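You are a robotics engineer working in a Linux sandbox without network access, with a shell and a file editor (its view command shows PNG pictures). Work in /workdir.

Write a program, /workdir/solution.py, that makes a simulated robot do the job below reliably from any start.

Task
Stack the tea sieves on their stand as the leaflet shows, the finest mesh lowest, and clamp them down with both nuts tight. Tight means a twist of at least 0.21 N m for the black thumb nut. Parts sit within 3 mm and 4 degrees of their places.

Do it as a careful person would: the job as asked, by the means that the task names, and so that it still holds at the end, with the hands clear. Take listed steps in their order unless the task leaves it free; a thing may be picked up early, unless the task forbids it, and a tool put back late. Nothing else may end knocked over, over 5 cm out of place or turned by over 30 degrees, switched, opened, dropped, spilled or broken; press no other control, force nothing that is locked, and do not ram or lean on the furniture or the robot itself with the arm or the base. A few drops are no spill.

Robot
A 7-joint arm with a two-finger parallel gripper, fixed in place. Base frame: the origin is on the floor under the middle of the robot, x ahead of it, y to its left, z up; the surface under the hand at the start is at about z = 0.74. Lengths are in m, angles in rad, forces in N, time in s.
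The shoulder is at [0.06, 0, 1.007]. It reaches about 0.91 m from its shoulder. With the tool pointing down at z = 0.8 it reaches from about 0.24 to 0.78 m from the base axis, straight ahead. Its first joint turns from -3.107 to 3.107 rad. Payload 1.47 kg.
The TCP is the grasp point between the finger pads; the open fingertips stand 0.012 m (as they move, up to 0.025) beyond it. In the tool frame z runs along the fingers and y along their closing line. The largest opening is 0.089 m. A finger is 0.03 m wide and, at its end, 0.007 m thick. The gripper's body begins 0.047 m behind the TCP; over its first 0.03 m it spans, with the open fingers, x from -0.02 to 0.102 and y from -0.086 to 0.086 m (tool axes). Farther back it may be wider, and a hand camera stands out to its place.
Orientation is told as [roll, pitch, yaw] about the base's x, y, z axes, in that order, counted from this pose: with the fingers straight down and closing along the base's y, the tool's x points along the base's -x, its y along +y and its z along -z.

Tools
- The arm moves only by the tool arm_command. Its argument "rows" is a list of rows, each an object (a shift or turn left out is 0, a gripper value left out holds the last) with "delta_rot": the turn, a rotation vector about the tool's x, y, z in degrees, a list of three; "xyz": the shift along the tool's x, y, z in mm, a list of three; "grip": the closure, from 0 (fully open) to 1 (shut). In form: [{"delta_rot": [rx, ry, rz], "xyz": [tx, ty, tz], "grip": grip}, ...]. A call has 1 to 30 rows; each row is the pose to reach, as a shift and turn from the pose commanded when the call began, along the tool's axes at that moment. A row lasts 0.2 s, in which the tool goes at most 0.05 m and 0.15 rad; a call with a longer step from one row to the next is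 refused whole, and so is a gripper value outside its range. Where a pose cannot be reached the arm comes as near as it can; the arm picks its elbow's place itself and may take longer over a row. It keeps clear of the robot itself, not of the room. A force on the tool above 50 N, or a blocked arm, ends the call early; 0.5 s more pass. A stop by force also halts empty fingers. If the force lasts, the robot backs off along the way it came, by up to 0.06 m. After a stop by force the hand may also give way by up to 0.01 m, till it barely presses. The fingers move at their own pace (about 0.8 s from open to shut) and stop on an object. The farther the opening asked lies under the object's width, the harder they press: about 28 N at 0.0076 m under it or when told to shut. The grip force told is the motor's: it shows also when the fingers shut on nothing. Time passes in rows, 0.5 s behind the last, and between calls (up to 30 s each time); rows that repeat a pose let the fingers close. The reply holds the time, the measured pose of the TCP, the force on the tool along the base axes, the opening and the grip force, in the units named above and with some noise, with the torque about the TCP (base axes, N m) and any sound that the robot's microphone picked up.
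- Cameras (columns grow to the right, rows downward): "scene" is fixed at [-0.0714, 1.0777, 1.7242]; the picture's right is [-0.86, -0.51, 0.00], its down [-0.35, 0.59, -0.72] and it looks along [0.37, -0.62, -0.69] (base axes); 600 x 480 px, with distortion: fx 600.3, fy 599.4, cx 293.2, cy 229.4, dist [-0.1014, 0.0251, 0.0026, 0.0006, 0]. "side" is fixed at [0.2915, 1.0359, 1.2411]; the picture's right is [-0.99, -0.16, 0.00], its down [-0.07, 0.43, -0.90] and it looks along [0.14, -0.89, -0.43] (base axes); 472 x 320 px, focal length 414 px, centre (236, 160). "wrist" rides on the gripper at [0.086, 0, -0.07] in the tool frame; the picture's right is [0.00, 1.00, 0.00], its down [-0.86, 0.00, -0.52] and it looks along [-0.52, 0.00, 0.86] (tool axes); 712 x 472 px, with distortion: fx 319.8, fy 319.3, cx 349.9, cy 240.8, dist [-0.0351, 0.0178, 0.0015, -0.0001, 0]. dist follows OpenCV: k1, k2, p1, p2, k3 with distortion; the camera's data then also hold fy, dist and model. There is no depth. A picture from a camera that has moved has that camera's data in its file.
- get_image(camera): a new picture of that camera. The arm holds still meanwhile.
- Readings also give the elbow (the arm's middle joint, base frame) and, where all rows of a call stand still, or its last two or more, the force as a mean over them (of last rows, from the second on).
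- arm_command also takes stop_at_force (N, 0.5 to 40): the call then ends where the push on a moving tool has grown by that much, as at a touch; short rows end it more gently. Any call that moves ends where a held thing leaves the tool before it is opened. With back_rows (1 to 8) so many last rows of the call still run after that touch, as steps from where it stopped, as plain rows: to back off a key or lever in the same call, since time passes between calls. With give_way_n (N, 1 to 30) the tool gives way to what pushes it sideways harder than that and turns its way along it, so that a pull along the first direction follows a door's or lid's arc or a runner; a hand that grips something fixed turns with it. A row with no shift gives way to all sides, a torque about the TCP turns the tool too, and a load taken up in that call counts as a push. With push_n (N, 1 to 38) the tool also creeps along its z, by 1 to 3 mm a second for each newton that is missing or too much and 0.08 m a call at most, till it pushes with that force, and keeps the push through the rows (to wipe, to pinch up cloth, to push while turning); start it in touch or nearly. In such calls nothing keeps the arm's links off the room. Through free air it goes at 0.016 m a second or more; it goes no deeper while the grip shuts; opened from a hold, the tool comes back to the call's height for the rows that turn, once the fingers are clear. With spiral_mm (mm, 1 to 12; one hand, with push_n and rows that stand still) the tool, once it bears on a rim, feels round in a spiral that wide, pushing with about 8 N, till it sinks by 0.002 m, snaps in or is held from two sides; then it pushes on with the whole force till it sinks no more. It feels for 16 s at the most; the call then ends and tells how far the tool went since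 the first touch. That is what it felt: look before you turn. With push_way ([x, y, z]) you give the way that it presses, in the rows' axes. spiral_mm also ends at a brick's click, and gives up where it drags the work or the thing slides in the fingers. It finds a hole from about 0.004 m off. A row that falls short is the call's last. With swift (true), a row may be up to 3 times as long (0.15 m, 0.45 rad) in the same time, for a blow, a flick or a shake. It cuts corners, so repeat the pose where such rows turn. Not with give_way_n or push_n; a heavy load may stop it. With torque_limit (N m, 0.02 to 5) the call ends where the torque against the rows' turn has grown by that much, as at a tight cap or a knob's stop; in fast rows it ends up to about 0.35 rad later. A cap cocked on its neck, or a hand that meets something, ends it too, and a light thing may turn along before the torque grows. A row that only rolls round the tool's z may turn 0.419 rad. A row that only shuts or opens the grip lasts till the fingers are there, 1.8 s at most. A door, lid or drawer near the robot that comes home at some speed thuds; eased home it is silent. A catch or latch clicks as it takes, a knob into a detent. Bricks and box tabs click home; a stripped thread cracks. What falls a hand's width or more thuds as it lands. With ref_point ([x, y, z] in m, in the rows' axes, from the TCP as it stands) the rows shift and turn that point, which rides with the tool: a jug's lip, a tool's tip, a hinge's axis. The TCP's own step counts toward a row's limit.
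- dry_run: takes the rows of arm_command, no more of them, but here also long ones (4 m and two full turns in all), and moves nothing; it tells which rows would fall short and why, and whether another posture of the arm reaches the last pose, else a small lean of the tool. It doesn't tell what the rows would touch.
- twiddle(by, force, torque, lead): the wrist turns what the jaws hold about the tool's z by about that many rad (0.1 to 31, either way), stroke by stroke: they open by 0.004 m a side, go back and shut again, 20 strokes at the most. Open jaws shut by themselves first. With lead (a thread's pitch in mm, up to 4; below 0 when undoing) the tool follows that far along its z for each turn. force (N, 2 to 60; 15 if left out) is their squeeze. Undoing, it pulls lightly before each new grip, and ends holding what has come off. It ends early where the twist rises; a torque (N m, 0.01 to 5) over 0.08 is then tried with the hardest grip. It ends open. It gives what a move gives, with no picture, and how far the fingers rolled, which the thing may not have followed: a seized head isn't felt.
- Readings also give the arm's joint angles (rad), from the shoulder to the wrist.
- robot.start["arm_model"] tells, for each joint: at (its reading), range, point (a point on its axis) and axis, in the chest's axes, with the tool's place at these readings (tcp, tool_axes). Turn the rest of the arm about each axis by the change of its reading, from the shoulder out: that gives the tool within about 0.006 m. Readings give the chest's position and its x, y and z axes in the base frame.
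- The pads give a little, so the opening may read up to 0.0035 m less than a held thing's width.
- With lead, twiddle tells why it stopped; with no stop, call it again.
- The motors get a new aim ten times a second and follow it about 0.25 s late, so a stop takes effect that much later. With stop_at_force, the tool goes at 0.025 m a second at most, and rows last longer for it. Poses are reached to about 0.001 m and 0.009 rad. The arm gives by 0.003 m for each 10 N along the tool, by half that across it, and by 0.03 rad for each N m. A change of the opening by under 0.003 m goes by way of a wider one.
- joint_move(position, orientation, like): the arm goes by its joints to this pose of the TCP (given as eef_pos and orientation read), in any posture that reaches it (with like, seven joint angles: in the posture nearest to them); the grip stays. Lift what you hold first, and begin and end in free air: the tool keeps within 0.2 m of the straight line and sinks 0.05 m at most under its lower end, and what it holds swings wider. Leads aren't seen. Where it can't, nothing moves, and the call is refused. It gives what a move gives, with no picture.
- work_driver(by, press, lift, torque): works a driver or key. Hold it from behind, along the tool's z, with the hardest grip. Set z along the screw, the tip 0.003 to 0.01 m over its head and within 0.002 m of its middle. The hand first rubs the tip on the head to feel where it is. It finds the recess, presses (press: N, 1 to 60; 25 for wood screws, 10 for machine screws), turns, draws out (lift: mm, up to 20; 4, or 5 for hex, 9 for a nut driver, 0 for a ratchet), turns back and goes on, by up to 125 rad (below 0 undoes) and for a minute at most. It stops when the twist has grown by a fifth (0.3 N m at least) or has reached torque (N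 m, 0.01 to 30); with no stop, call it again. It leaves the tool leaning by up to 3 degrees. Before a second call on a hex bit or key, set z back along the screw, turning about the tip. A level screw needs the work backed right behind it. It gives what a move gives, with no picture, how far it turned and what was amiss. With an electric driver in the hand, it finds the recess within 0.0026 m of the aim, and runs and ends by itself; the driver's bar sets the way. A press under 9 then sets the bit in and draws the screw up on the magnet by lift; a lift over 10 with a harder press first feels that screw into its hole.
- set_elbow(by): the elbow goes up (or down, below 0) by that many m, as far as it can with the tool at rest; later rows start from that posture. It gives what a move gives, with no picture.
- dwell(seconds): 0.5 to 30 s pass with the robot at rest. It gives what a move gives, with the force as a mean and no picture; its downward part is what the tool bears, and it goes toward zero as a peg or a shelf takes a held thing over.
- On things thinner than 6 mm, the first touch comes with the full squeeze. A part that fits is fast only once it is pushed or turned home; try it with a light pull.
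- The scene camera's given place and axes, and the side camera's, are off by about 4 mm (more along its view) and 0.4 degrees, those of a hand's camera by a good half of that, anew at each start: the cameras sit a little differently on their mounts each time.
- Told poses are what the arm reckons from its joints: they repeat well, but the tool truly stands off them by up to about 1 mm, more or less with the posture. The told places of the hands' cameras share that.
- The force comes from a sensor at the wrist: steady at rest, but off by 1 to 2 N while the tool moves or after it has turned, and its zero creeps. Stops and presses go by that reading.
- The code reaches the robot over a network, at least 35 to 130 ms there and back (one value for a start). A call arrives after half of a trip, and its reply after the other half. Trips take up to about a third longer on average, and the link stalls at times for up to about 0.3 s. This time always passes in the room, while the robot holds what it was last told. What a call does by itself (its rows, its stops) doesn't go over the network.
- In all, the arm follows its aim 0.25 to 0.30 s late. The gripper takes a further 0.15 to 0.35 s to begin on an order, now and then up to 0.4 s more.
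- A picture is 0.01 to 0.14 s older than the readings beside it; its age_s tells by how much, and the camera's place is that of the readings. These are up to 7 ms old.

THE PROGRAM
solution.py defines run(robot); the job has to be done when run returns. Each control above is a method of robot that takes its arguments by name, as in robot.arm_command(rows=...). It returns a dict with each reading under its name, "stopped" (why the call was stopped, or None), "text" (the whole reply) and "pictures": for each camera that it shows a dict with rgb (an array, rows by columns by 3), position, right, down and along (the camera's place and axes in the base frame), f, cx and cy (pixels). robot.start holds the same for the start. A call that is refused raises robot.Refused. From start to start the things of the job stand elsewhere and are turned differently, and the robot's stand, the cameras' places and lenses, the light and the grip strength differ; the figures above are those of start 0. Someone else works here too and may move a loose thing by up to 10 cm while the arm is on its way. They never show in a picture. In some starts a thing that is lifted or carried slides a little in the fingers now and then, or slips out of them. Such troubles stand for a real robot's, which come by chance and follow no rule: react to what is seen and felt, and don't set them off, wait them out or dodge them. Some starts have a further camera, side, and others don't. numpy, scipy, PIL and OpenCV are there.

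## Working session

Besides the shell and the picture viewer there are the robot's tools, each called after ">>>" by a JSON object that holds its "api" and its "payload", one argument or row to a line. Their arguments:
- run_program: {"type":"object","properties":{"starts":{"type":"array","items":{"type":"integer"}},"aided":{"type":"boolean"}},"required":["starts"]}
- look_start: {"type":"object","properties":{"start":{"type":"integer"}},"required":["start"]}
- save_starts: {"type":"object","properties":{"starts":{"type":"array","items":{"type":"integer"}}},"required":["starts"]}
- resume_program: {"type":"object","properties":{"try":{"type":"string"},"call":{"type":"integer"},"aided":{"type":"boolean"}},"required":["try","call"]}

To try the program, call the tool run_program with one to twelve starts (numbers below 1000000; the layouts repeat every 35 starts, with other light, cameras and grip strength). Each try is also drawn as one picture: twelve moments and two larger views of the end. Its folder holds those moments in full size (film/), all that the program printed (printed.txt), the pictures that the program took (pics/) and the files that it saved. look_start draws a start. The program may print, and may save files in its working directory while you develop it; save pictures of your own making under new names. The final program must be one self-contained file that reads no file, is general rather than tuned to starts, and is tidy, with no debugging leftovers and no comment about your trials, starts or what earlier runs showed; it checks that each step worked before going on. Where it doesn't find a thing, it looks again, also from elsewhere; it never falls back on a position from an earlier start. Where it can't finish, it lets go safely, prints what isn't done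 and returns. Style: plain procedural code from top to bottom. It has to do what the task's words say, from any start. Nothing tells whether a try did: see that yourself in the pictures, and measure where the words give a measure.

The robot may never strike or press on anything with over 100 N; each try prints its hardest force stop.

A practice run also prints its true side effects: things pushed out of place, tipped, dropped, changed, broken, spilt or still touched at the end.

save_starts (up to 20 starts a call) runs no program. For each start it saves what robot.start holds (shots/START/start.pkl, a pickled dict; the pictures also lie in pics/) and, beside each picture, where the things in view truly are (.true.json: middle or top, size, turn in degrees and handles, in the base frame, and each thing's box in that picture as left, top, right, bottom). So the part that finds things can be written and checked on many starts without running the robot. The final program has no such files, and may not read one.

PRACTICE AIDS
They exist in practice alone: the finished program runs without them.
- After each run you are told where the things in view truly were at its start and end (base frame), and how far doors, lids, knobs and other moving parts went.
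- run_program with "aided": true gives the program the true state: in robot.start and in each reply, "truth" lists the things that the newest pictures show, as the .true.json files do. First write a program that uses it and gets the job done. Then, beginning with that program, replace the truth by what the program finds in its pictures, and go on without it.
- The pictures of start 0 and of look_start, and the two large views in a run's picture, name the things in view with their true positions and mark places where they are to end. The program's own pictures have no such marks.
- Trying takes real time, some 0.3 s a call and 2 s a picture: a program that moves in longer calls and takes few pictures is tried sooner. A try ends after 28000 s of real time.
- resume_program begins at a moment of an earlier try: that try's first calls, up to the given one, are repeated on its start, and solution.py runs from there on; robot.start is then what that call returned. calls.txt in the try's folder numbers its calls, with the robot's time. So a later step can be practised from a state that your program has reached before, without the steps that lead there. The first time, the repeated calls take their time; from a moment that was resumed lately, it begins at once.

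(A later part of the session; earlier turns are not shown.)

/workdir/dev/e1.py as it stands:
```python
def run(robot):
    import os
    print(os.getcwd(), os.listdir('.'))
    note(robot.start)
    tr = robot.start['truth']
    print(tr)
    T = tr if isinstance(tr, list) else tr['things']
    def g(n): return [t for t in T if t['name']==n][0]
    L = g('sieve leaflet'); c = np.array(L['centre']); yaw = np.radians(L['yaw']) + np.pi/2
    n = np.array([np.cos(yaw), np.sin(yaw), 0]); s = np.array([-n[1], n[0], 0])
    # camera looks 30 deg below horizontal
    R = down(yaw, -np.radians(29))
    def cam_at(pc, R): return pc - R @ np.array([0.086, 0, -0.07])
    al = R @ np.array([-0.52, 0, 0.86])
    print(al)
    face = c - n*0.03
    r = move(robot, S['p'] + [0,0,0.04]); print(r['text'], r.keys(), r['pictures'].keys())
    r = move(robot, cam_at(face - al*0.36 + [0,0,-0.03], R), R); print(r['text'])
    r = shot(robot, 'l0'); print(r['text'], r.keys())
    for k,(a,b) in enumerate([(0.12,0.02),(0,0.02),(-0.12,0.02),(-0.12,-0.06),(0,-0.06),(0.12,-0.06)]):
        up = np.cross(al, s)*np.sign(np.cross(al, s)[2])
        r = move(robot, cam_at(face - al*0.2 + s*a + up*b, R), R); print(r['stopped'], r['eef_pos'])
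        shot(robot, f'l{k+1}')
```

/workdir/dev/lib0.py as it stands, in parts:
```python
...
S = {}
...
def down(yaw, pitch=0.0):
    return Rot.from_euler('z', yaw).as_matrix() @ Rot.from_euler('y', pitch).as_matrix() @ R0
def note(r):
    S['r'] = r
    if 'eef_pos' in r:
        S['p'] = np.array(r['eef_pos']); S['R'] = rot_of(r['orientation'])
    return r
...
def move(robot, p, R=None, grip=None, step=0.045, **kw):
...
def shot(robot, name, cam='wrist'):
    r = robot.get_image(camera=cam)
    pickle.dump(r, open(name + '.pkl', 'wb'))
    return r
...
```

```bash
cd /workdir; ls -R runs/003_start0; head -c 600 runs/003_start0/printed.txt; cat runs/003_start0/calls.txt
```

```text
runs/003_start0:
calls.txt
film
film.png
l0.pkl
l1.pkl
l2.pkl
l3.pkl
l4.pkl
l5.pkl
l6.pkl
pics
printed.txt
solution.py

runs/003_start0/film:
00_0s.png
01_0s.png
02_5s.png
03_5s.png
04_5s.png
05_5s.png
06_11s.png
07_11s.png
08_11s.png
09_11s.png
10_15s.png
11_15s.png

runs/003_start0/pics:
000_scene.json
000_scene.png
000_side.json
000_side.png
000_wrist.json
000_wrist.png
003_wrist.json
003_wrist.png
006_wrist.json
006_wrist.png
008_wrist.json
008_wrist.png
010_wrist.json
010_wrist.png
013_wrist.json
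013_wrist.png
015_wrist.json
015_wrist.png
017_wrist.json
017_wrist.png
/workdir/runs/003_start0 ['.link', 'solution.py', 'printed.txt', 'pics']
[{'name': 'sieve stand', 'centre': [0.487, 0.111, 0.836], 'size': [0.17, 0.124, 0.193], 'yaw': -91.0, 'tilt': 0, 'foot_top_z': [0.74, 0.933]}, {'name': 'sieve pan', 'centre': [0.567, -0.23, 0.754], 'size': [0.103, 0.103, 0.028], 'yaw': 120.0, 'tilt': 0, 'foot_top_z': [0.74, 0.768]}, {'name': 'black test sieve', 'centre': [0.343, 0.286, 0.754], 'size': [0.103, 0.103, 0.028], 'yaw': 168.0, 'tilt': 0, 'foot_top_z': [0.74, 0.768]}, {'name': 'yellow test sieve', 'centre': [0.324, -0.092, 0.754], 'size': [0.103, 0.103, 0.028], 1 0.8 s arm_command
2 3.3 s arm_command
3 3.4 s get_image
4 5.4 s arm_command
5 5.5 s get_image
6 7.8 s arm_command
7 7.9 s get_image
8 9.3 s arm_command
9 9.4 s get_image
10 11.5 s arm_command
11 11.6 s get_image
12 13.0 s arm_command
13 13.1 s get_image
14 15.1 s arm_command
15 15.2 s get_image
```

```bash
cd /workdir; cat > dev/mont.py <<'EOF'
import sys, cv2, numpy as np
def mont(files, out, cols=2, scale=1.0, rot=False):
    ims=[]
    for f in files:
        im=cv2.imread(f)
        if rot: im=im[::-1,::-1].copy()
        if scale!=1: im=cv2.resize(im,None,fx=scale,fy=scale,interpolation=cv2.INTER_CUBIC if scale>1 else cv2.INTER_AREA)
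        cv2.putText(im,f.split('/')[-1][:-4],(4,16),0,0.5,(0,0,255),1)
        ims.append(im)
    h=max(i.shape[0] for i in ims); w=max(i.shape[1] for i in ims)
    ims=[cv2.copyMakeBorder(i,0,h-i.shape[0],0,w-i.shape[1],0) for i in ims]
    while len(ims)%cols: ims.append(np.zeros_like(ims[0]))
    cv2.imwrite(out,np.vstack([np.hstack(ims[i:i+cols]) for i in range(0,len(ims),cols)]))
if __name__=='__main__':
    mont(sys.argv[5:], sys.argv[1], int(sys.argv[2]), float(sys.argv[3]), sys.argv[4]=='1')
EOF
P=runs/003_start0/pics; python3 dev/mont.py view/a.png 1 2 1 $P/003_wrist.png;  python3 dev/mont.py view/b.png 2 1.3 1 $P/006_wrist.png $P/010_wrist.png $P/017_wrist.png $P/013_wrist.png
```

```text
(no output)
```

View /workdir/view/a.png

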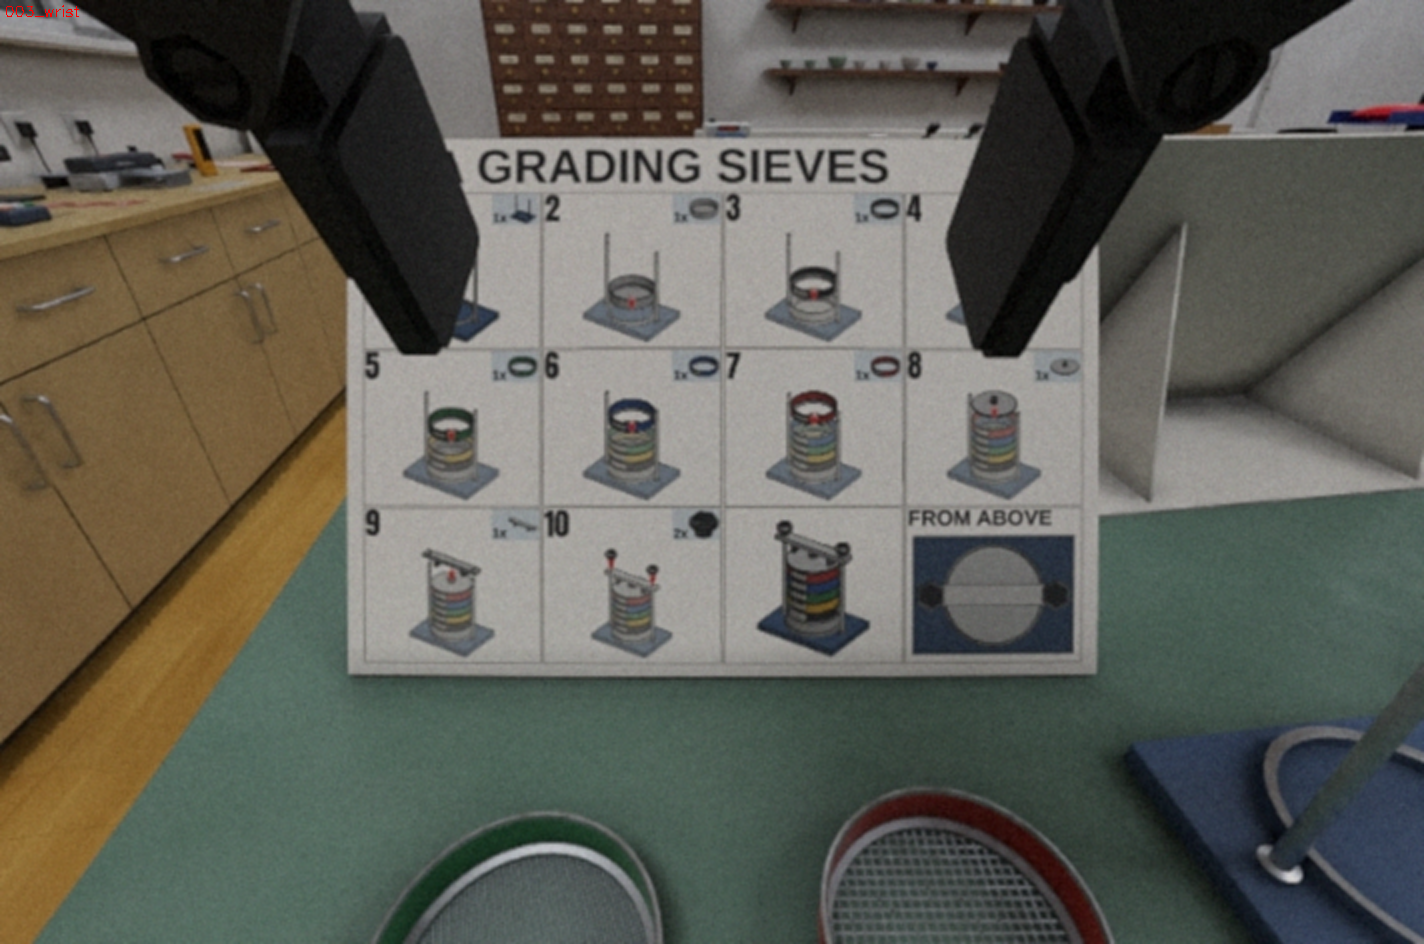

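View /workdir/view/b.png

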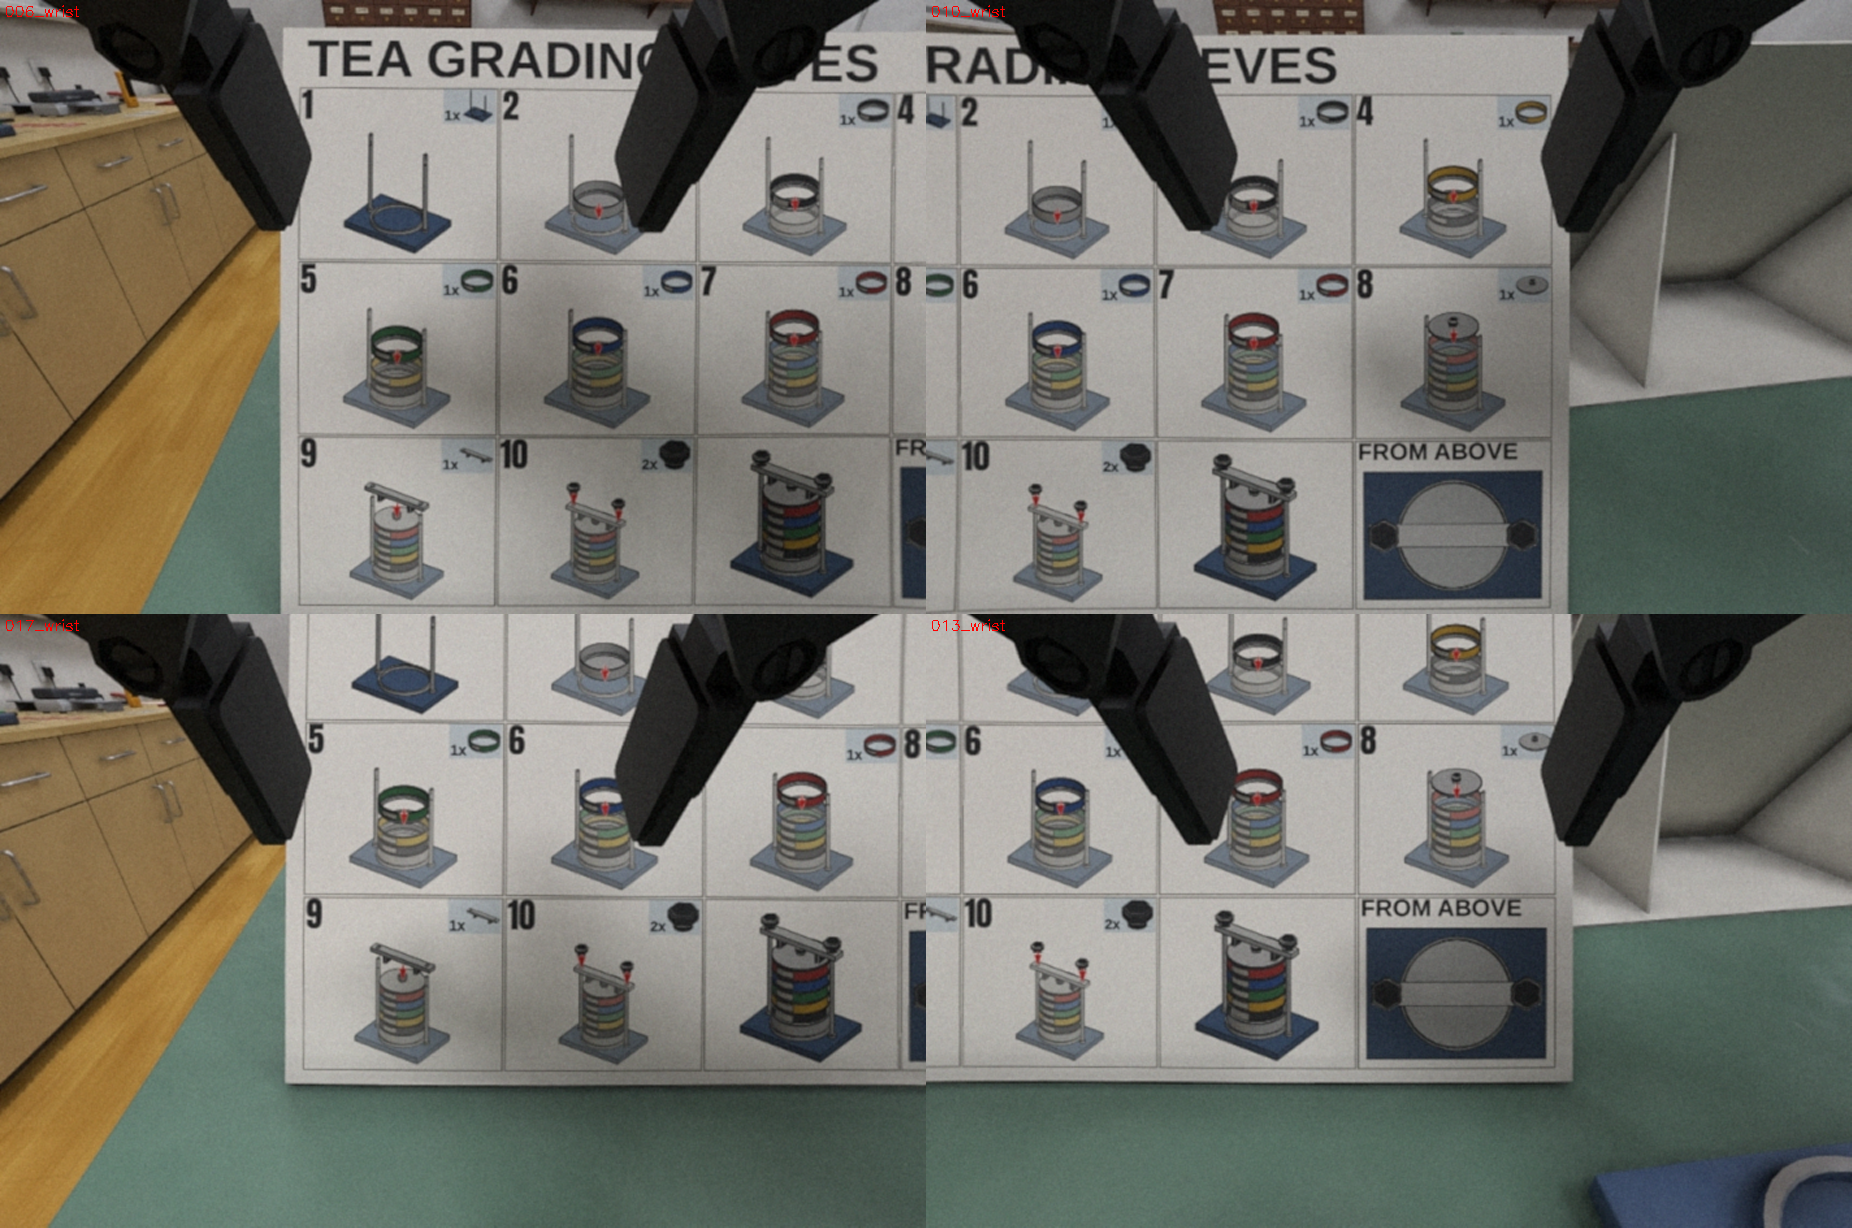

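```bash
cd /workdir; cat > dev/truth.py <<'EOF'
import json, numpy as np, os
def truth(i):
    out=[]
    for c in ['scene','side','wrist']:
        f=f'/workdir/shots/{i}/pics/000_{c}.true.json'
        if not os.path.exists(f): continue
        for t in json.load(open(f))['things']:
            if not any(t['name']==o['name'] and t['centre']==o['centre'] for o in out): out.append(t)
    return out
EOF
python3 -c "
import sys; sys.path.insert(0,'dev')
from truth import *
import cv2
tiles=[]
for i in range(35):
    T=truth(i)
    st=[t for t in T if t['name']=='sieve stand'][0]
    lf=[t for t in T if t['name']=='sieve leaflet']
    print(i,len(T),'stand yaw',st['yaw'],'az %.0f'%np.degrees(np.arctan2(st['centre'][1],st['centre'][0]-.06)),'leaf',lf[0]['yaw'] if lf else None,' '.join('%s:%.2f'%(t['name'].replace('sieve','').replace('test','').replace('black thumb','').strip()[:4],np.hypot(t['centre'][0]-.06,t['centre'][1])) for t in T), {t['tilt'] for t in T}, {t['foot_top_z'][0] for t in T})
    im=np.full((300,260,3),255,np.uint8)
    def P(x,y): return (int((x+.2)*200),int((0.9-y)*200))
    cv2.circle(im,P(.06,0),144,(200,200,200));cv2.circle(im,P(.06,0),12,(0,0,0),-1)
    col={'black':(0,0,0),'yellow':(0,200,230),'green':(0,150,0),'blue':(200,0,0),'red':(0,0,200)}
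    for t in T:
        c=col.get(t['name'].split()[0],(130,130,130))
        if abs(t['size'][0]-t['size'][1])<0.01: cv2.circle(im,P(*t['centre'][:2]),int(t['size'][0]*100),c,2)
        else:
            b=cv2.boxPoints((P(*t['centre'][:2]),(t['size'][0]*200,t['size'][1]*200),-t['yaw'])).astype(int); cv2.polylines(im,[b],True,c,1)
    cv2.putText(im,str(i),(2,20),0,.6,(0,0,255)); cv2.rectangle(im,(0,0),(259,299),(0,0,0))
    tiles.append(im)
cv2.imwrite('view/a.png',np.vstack([np.hstack(tiles[k*7:k*7+7]) for k in range(5)]))
"
```

```text
0 12 stand yaw -91.0 az 15 leaf -98.0 stan:0.44 pan:0.56 blac:0.40 yell:0.28 gree:0.64 blue:0.47 red:0.53 lid:0.50 clam:0.30 nut:0.40 nut:0.44 leaf:0.76 {0} {0.74}
1 11 stand yaw -33.0 az 43 leaf None stan:0.53 pan:0.70 blac:0.42 yell:0.50 gree:0.66 blue:0.62 red:0.62 lid:0.55 clam:0.38 nut:0.40 nut:0.44 {0} {0.74}
2 11 stand yaw -45.0 az 36 leaf None stan:0.58 pan:0.73 blac:0.43 yell:0.55 gree:0.67 blue:0.72 red:0.63 lid:0.54 clam:0.44 nut:0.61 nut:0.56 {0} {0.74}
3 11 stand yaw -45.0 az 59 leaf None stan:0.50 pan:0.67 blac:0.46 yell:0.35 gree:0.76 blue:0.53 red:0.58 lid:0.59 clam:0.40 nut:0.43 nut:0.36 {0} {0.74}
4 11 stand yaw -40.0 az 48 leaf None stan:0.47 pan:0.55 blac:0.32 yell:0.40 gree:0.63 blue:0.61 red:0.54 lid:0.51 clam:0.31 nut:0.50 nut:0.69 {0} {0.74}
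5 11 stand yaw -48.0 az 47 leaf None stan:0.54 pan:0.72 blac:0.47 yell:0.47 gree:0.70 blue:0.60 red:0.63 lid:0.59 clam:0.39 nut:0.52 nut:0.64 {0} {0.74}
6 11 stand yaw -45.0 az 62 leaf None stan:0.55 pan:0.53 blac:0.54 yell:0.36 gree:0.78 blue:0.69 red:0.70 lid:0.67 clam:0.35 nut:0.59 nut:0.53 {0} {0.74}
7 11 stand yaw 172.0 az 3 leaf None stan:0.48 pan:0.59 blac:0.37 yell:0.40 gree:0.65 blue:0.64 red:0.56 lid:0.48 clam:0.26 nut:0.66 nut:0.34 {0} {0.74}
8 11 stand yaw -34.0 az 44 leaf None stan:0.54 pan:0.74 blac:0.35 yell:0.56 gree:0.67 blue:0.65 red:0.59 lid:0.54 clam:0.45 nut:0.38 nut:0.38 {0} {0.74}
9 11 stand yaw -45.0 az 42 leaf None stan:0.62 pan:0.82 blac:0.50 yell:0.53 gree:0.71 blue:0.70 red:0.65 lid:0.57 clam:0.49 nut:0.63 nut:0.71 {0} {0.74}
10 11 stand yaw -45.0 az 46 leaf None stan:0.57 pan:0.79 blac:0.52 yell:0.54 gree:0.72 blue:0.73 red:0.66 lid:0.58 clam:0.43 nut:0.41 nut:0.68 {0} {0.74}
11 11 stand yaw -45.0 az 64 leaf None stan:0.53 pan:0.64 blac:0.50 yell:0.35 gree:0.72 blue:0.55 red:0.63 lid:0.60 clam:0.42 nut:0.36 nut:0.59 {0} {0.74}
12 11 stand yaw -176.0 az 3 leaf None stan:0.61 pan:0.71 blac:0.44 yell:0.42 gree:0.72 blue:0.55 red:0.59 lid:0.55 clam:0.38 nut:0.58 nut:0.70 {0} {0.74}
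13 11 stand yaw -43.0 az 46 leaf None stan:0.58 pan:0.81 blac:0.45 yell:0.51 gree:0.70 blue:0.72 red:0.63 lid:0.53 clam:0.42 nut:0.66 nut:0.57 {0} {0.74}
14 11 stand yaw 179.0 az -2 leaf None stan:0.54 pan:0.78 blac:0.39 yell:0.46 gree:0.67 blue:0.65 red:0.55 lid:0.58 clam:0.37 nut:0.58 nut:0.54 {0} {0.74}
15 11 stand yaw -45.0 az 41 leaf None stan:0.57 pan:0.78 blac:0.49 yell:0.53 gree:0.72 blue:0.77 red:0.65 lid:0.57 clam:0.43 nut:0.58 nut:0.70 {0} {0.74}
16 12 stand yaw 22.0 az 18 leaf -90.0 stan:0.40 pan:0.55 blac:0.40 yell:0.29 gree:0.68 blue:0.50 red:0.51 lid:0.55 clam:0.54 nut:0.31 nut:0.37 leaf:0.76 {0} {0.74}
17 11 stand yaw -44.0 az 48 leaf None stan:0.48 pan:0.59 blac:0.35 yell:0.42 gree:0.67 blue:0.55 red:0.52 lid:0.52 clam:0.35 nut:0.29 nut:0.45 {0} {0.74}
18 12 stand yaw -40.0 az -52 leaf None stan:0.39 pan:0.63 blac:0.29 yell:0.47 gree:0.57 blue:0.61 red:0.43 lid:0.41 clam:0.47 nut:0.39 nut:0.59 trav:0.84 {0} {0.74}
19 11 stand yaw 47.0 az 46 leaf None stan:0.57 pan:0.69 blac:0.49 yell:0.52 gree:0.74 blue:0.73 red:0.63 lid:0.59 clam:0.65 nut:0.36 nut:0.55 {0} {0.74}
20 11 stand yaw -179.0 az 7 leaf None stan:0.50 pan:0.58 blac:0.43 yell:0.35 gree:0.67 blue:0.58 red:0.58 lid:0.55 clam:0.35 nut:0.49 nut:0.46 {0} {0.74}
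21 11 stand yaw -35.0 az 42 leaf None stan:0.50 pan:0.68 blac:0.36 yell:0.39 gree:0.63 blue:0.57 red:0.53 lid:0.46 clam:0.35 nut:0.49 nut:0.51 {0} {0.74}
22 11 stand yaw -45.0 az 56 leaf None stan:0.58 pan:0.68 blac:0.52 yell:0.57 gree:0.80 blue:0.75 red:0.72 lid:0.66 clam:0.43 nut:0.59 nut:0.53 {0} {0.74}
23 11 stand yaw -46.0 az 57 leaf None stan:0.60 pan:0.73 blac:0.50 yell:0.45 gree:0.75 blue:0.68 red:0.68 lid:0.63 clam:0.46 nut:0.52 nut:0.48 {0} {0.74}
24 11 stand yaw -45.0 az 41 leaf None stan:0.52 pan:0.81 blac:0.44 yell:0.50 gree:0.67 blue:0.60 red:0.64 lid:0.49 clam:0.39 nut:0.65 nut:0.47 {0} {0.74}
25 11 stand yaw -36.0 az 49 leaf None stan:0.52 pan:0.69 blac:0.49 yell:0.52 gree:0.72 blue:0.63 red:0.64 lid:0.63 clam:0.35 nut:0.38 nut:0.42 {0} {0.74}
26 11 stand yaw -44.0 az 46 leaf None stan:0.51 pan:0.71 blac:0.44 yell:0.49 gree:0.69 blue:0.64 red:0.56 lid:0.56 clam:0.37 nut:0.55 nut:0.50 {0} {0.74}
27 12 stand yaw -53.0 az 50 leaf None stan:0.50 pan:0.67 blac:0.43 yell:0.39 gree:0.66 blue:0.61 red:0.60 lid:0.54 clam:0.35 nut:0.30 nut:0.55 trav:0.86 {0} {0.74}
28 11 stand yaw -90.0 az -9 leaf None stan:0.51 pan:0.78 blac:0.43 yell:0.62 gree:0.62 blue:0.68 red:0.59 lid:0.46 clam:0.40 nut:0.54 nut:0.58 {0} {0.74}
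29 11 stand yaw -48.0 az 47 leaf None stan:0.55 pan:0.73 blac:0.47 yell:0.46 gree:0.70 blue:0.63 red:0.63 lid:0.55 clam:0.41 nut:0.51 nut:0.60 {0} {0.74}
30 11 stand yaw -34.0 az -38 leaf None stan:0.50 pan:0.54 blac:0.42 yell:0.63 gree:0.68 blue:0.63 red:0.59 lid:0.58 clam:0.35 nut:0.44 nut:0.36 {0} {0.74}
31 12 stand yaw -45.0 az 38 leaf -38.0 stan:0.50 pan:0.71 blac:0.32 yell:0.45 gree:0.56 blue:0.68 red:0.52 lid:0.42 clam:0.36 nut:0.49 nut:0.61 leaf:0.72 {0} {0.74}
32 11 stand yaw -19.0 az 54 leaf None stan:0.52 pan:0.33 blac:0.44 yell:0.56 gree:0.67 blue:0.56 red:0.57 lid:0.54 clam:0.35 nut:0.49 nut:0.38 {0} {0.74}
33 11 stand yaw -45.0 az 58 leaf None stan:0.49 pan:0.63 blac:0.42 yell:0.49 gree:0.70 blue:0.43 red:0.64 lid:0.58 clam:0.32 nut:0.57 nut:0.52 {0} {0.74}
34 11 stand yaw -44.0 az 53 leaf None stan:0.48 pan:0.56 blac:0.46 yell:0.36 gree:0.62 blue:0.66 red:0.58 lid:0.46 clam:0.36 nut:0.30 nut:0.57 {0} {0.74}
```

View /workdir/view/a.png

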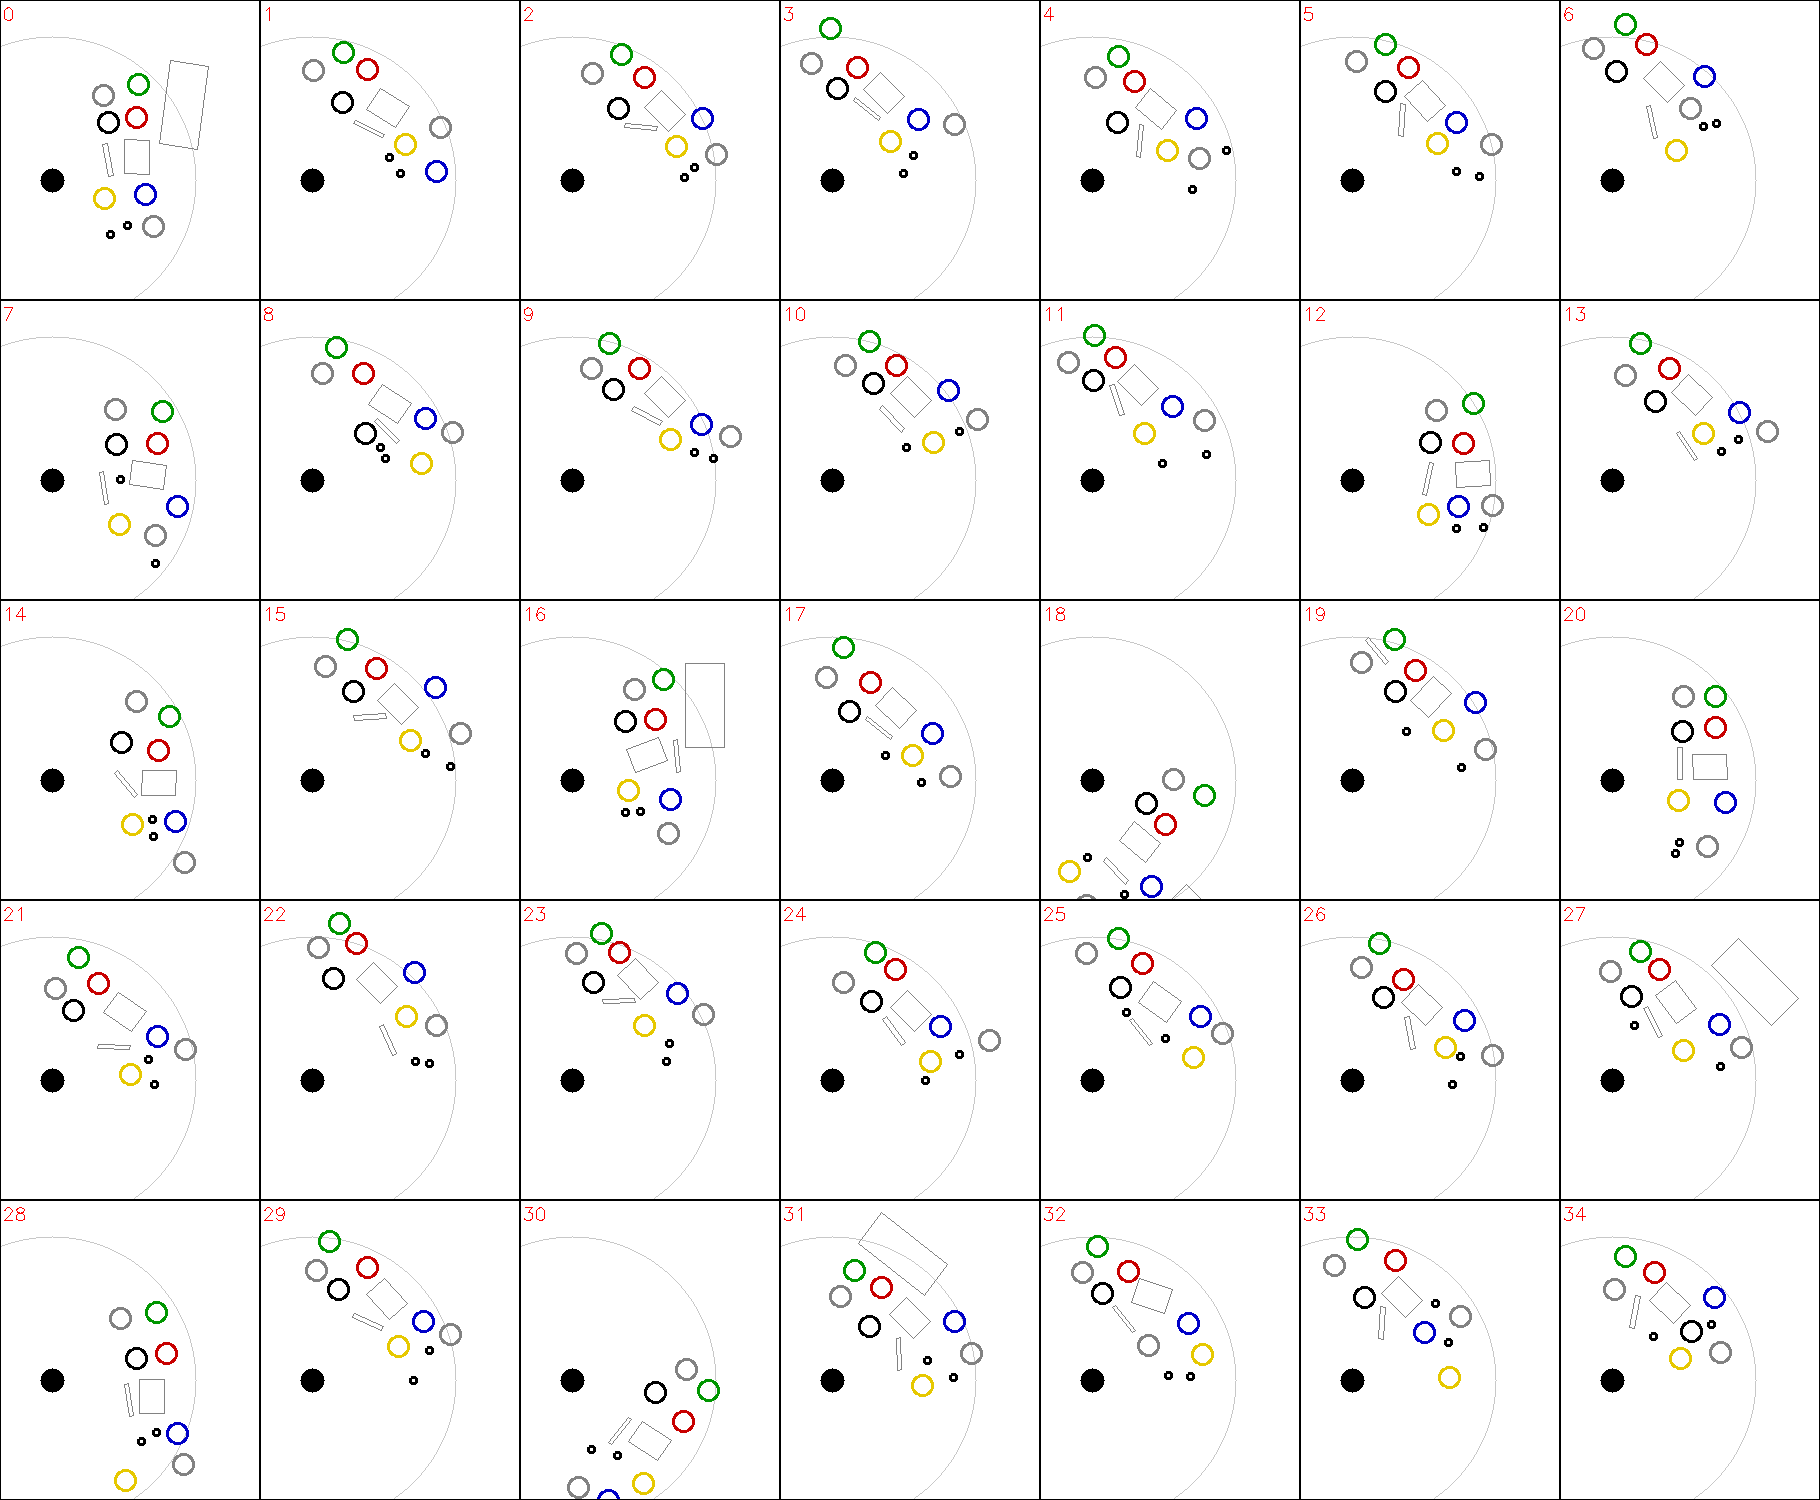

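```bash
cd /workdir; cat >> dev/lib0.py <<'EOF'
CAM = np.array([0.086, 0, -0.07]); AL = np.array([-0.518, 0, 0.855])
def look_pose(target, yaw, elev, dist, side=0.0):
    """camera looks along azimuth yaw, elev below the horizontal"""
    R = down(yaw, elev - np.radians(58.8))
    return np.array(target) - R @ AL * dist - R @ CAM, R
EOF
cat > dev/e2.py <<'EOF'
def run(robot):
    note(robot.start)
    T = robot.start['truth']
    def g(n): return np.array([t for t in T if t['name']==n][0]['centre'])
    def look(name, target, yaw, elev, dist):
        p, R = look_pose(target, np.radians(yaw), np.radians(elev), dist)
        hi = 1.0
        if S['p'][2] < hi: move(robot, [S['p'][0], S['p'][1], hi])
        move(robot, [p[0], p[1], max(hi, p[2])], R, grip=0)
        r = move(robot, p, R); print(name, r['stopped'], np.round(p,3), r['eef_pos'], r['joint angles'])
        robot.dwell(seconds=0.5)
        shot(robot, name)
    st = g('sieve stand')
    look('a0', [st[0], st[1], 0.82], -10, 60, 0.28)
    look('a1', [st[0], st[1], 0.76], -10, 90, 0.3)
    look('a2', [st[0], st[1]+0.066, 0.925], -10, 45, 0.13)
    look('a3', g('black test sieve'), -10, 88, 0.15)
    look('a4', g('black test sieve'), -20, 50, 0.16)
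    look('a5', g('sieve lid'), -10, 45, 0.15)
    look('a6', g('clamp bar'), -90, 45, 0.17)
    look('a7', g('clamp bar'), -170, 45, 0.2)
    look('a8', g('black thumb nut'), -60, 40, 0.13)
    look('a9', g('sieve pan'), -60, 50, 0.16)
EOF
cat dev/lib0.py dev/e2.py > solution.py
```

```text
(no output)
```

>>> {"api": "run_program", "payload": {
  "starts": [0],
  "aided": true
}}

```text
start 0: the program ran to its end; ended at 65 s after 49 calls; force stops 0; side effects: none; picture: runs/004_start0/film.png
truly, at the start (base frame, m): sieve stand middle [0.487, 0.111, 0.836], turned -91.0 degrees; sieve pan middle [0.567, -0.23, 0.754], turned 120.0 degrees; black test sieve middle [0.343, 0.286, 0.754], turned 168.0 degrees; yellow test sieve middle [0.324, -0.092, 0.754], turned -99.0 degrees; green test sieve middle [0.494, 0.476, 0.754], turned 14.0 degrees; blue test sieve middle [0.525, -0.07, 0.754], turned -68.0 degrees; red test sieve middle [0.484, 0.315, 0.754], turned 82.0 degrees; sieve lid middle [0.318, 0.425, 0.752], turned -83.0 degrees; clamp bar middle [0.342, 0.099, 0.754], turned 101.0 degrees; black thumb nut middle [0.353, -0.273, 0.75], turned 149.0 degrees; black thumb nut middle [0.438, -0.227, 0.75], turned -12.0 degrees; sieve leaflet middle [0.722, 0.372, 0.873], turned -98.0 degrees
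truly, at the end (base frame, m): sieve stand middle [0.487, 0.111, 0.836], turned -91.0 degrees; sieve pan middle [0.567, -0.23, 0.754], turned 120.0 degrees; black test sieve middle [0.343, 0.286, 0.754], turned 168.0 degrees; yellow test sieve middle [0.324, -0.092, 0.754], turned -99.0 degrees; green test sieve middle [0.494, 0.476, 0.754], turned 14.0 degrees; blue test sieve middle [0.525, -0.07, 0.754], turned -68.0 degrees; red test sieve middle [0.484, 0.315, 0.754], turned 82.0 degrees; sieve lid middle [0.318, 0.425, 0.752], turned -83.0 degrees; clamp bar middle [0.342, 0.099, 0.754], turned 101.0 degrees; black thumb nut middle [0.353, -0.273, 0.75], turned 149.0 degrees; black thumb nut middle [0.438, -0.227, 0.75], turned -12.0 degrees; travel set leaflet middle [0.841, -0.105, 0.873], turned 90.0 degrees
a0 None [0.432 0.121 0.991] [0.4327, 0.1194, 0.9905] [0.545, -0.269, -0.216, 2.241, -0.052, 1.183, -2.611]
a1 None [0.524 0.105 0.955] [0.5236, 0.1047, 0.9555] [0.374, 0.496, -0.316, 1.424, 0.267, 1.782, -2.93]
a2 None [0.495 0.176 0.969] [0.4955, 0.1751, 0.9696] [0.604, -0.136, -0.166, 2.241, -0.209, 0.85, -2.407]
a3 None [0.378 0.28  0.801] [0.3771, 0.2795, 0.8004] [0.696, 0.387, -0.147, 2.051, 0.424, 1.145, -2.681]
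a4 None [0.336 0.288 0.82 ] [0.3355, 0.2872, 0.8204] [0.803, 0.0, 0.049, 2.534, -0.257, 0.576, -1.728]
a5 None [0.312 0.426 0.811] [0.3124, 0.4275, 0.8117] [0.963, 0.291, 0.143, 2.183, -0.461, 0.649, -1.499]
a6 None [0.342 0.119 0.827] [0.3416, 0.1197, 0.8262] [0.562, -0.208, -0.047, 2.7, -0.304, 0.794, -0.826]
a7 None [0.383 0.106 0.848] [0.3829, 0.107, 0.8479] [0.312, -0.059, -0.009, 2.449, 0.033, 0.997, 0.106]
a8 None [ 0.355 -0.277  0.795] [0.3553, -0.2768, 0.7937] [0.977, -0.241, -1.848, 2.628, -1.201, 0.297, -1.869]
a9 None [ 0.563 -0.224  0.82 ] [0.5643, -0.2219, 0.8205] [0.426, 0.578, -0.876, 2.0, 0.546, 0.693, -2.847]
```

```bash
cd /workdir; cat > dev/pk.py <<'EOF'
import sys,pickle,cv2,numpy as np
# usage: out cols scale files...
ims=[]
for f in sys.argv[4:]:
    crop=None
    if ':' in f: f,c=f.split(':'); crop=list(map(int,c.split(',')))
    r=pickle.load(open(f,'rb')); im=list(r['pictures'].values())[0]['rgb'][:,:,::-1]
    if crop: im=im[crop[1]:crop[3],crop[0]:crop[2]]
    im=im[::-1,::-1]
    s=float(sys.argv[3]); im=cv2.resize(im,None,fx=s,fy=s,interpolation=cv2.INTER_CUBIC)
    cv2.putText(im,f.split('/')[-1][:-4],(4,16),0,0.6,(0,0,255),1); ims.append(im)
cols=int(sys.argv[2])
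h=max(i.shape[0] for i in ims); w=max(i.shape[1] for i in ims)
ims=[cv2.copyMakeBorder(i,0,h-i.shape[0],0,w-i.shape[1],0) for i in ims]
while len(ims)%cols: ims.append(np.zeros_like(ims[0]))
cv2.imwrite(sys.argv[1],np.vstack([np.hstack(ims[i:i+cols]) for i in range(0,len(ims),cols)]))
EOF
P=runs/004_start0; python3 dev/pk.py view/a.png 2 1.3 $P/a0.pkl $P/a1.pkl $P/a2.pkl $P/a3.pkl; C=190,110,520,380; python3 dev/pk.py view/b.png 3 2 $P/a4.pkl:$C $P/a5.pkl:$C $P/a6.pkl:$C $P/a7.pkl:$C $P/a8.pkl:$C $P/a9.pkl:$C
```

```text
(no output)
```

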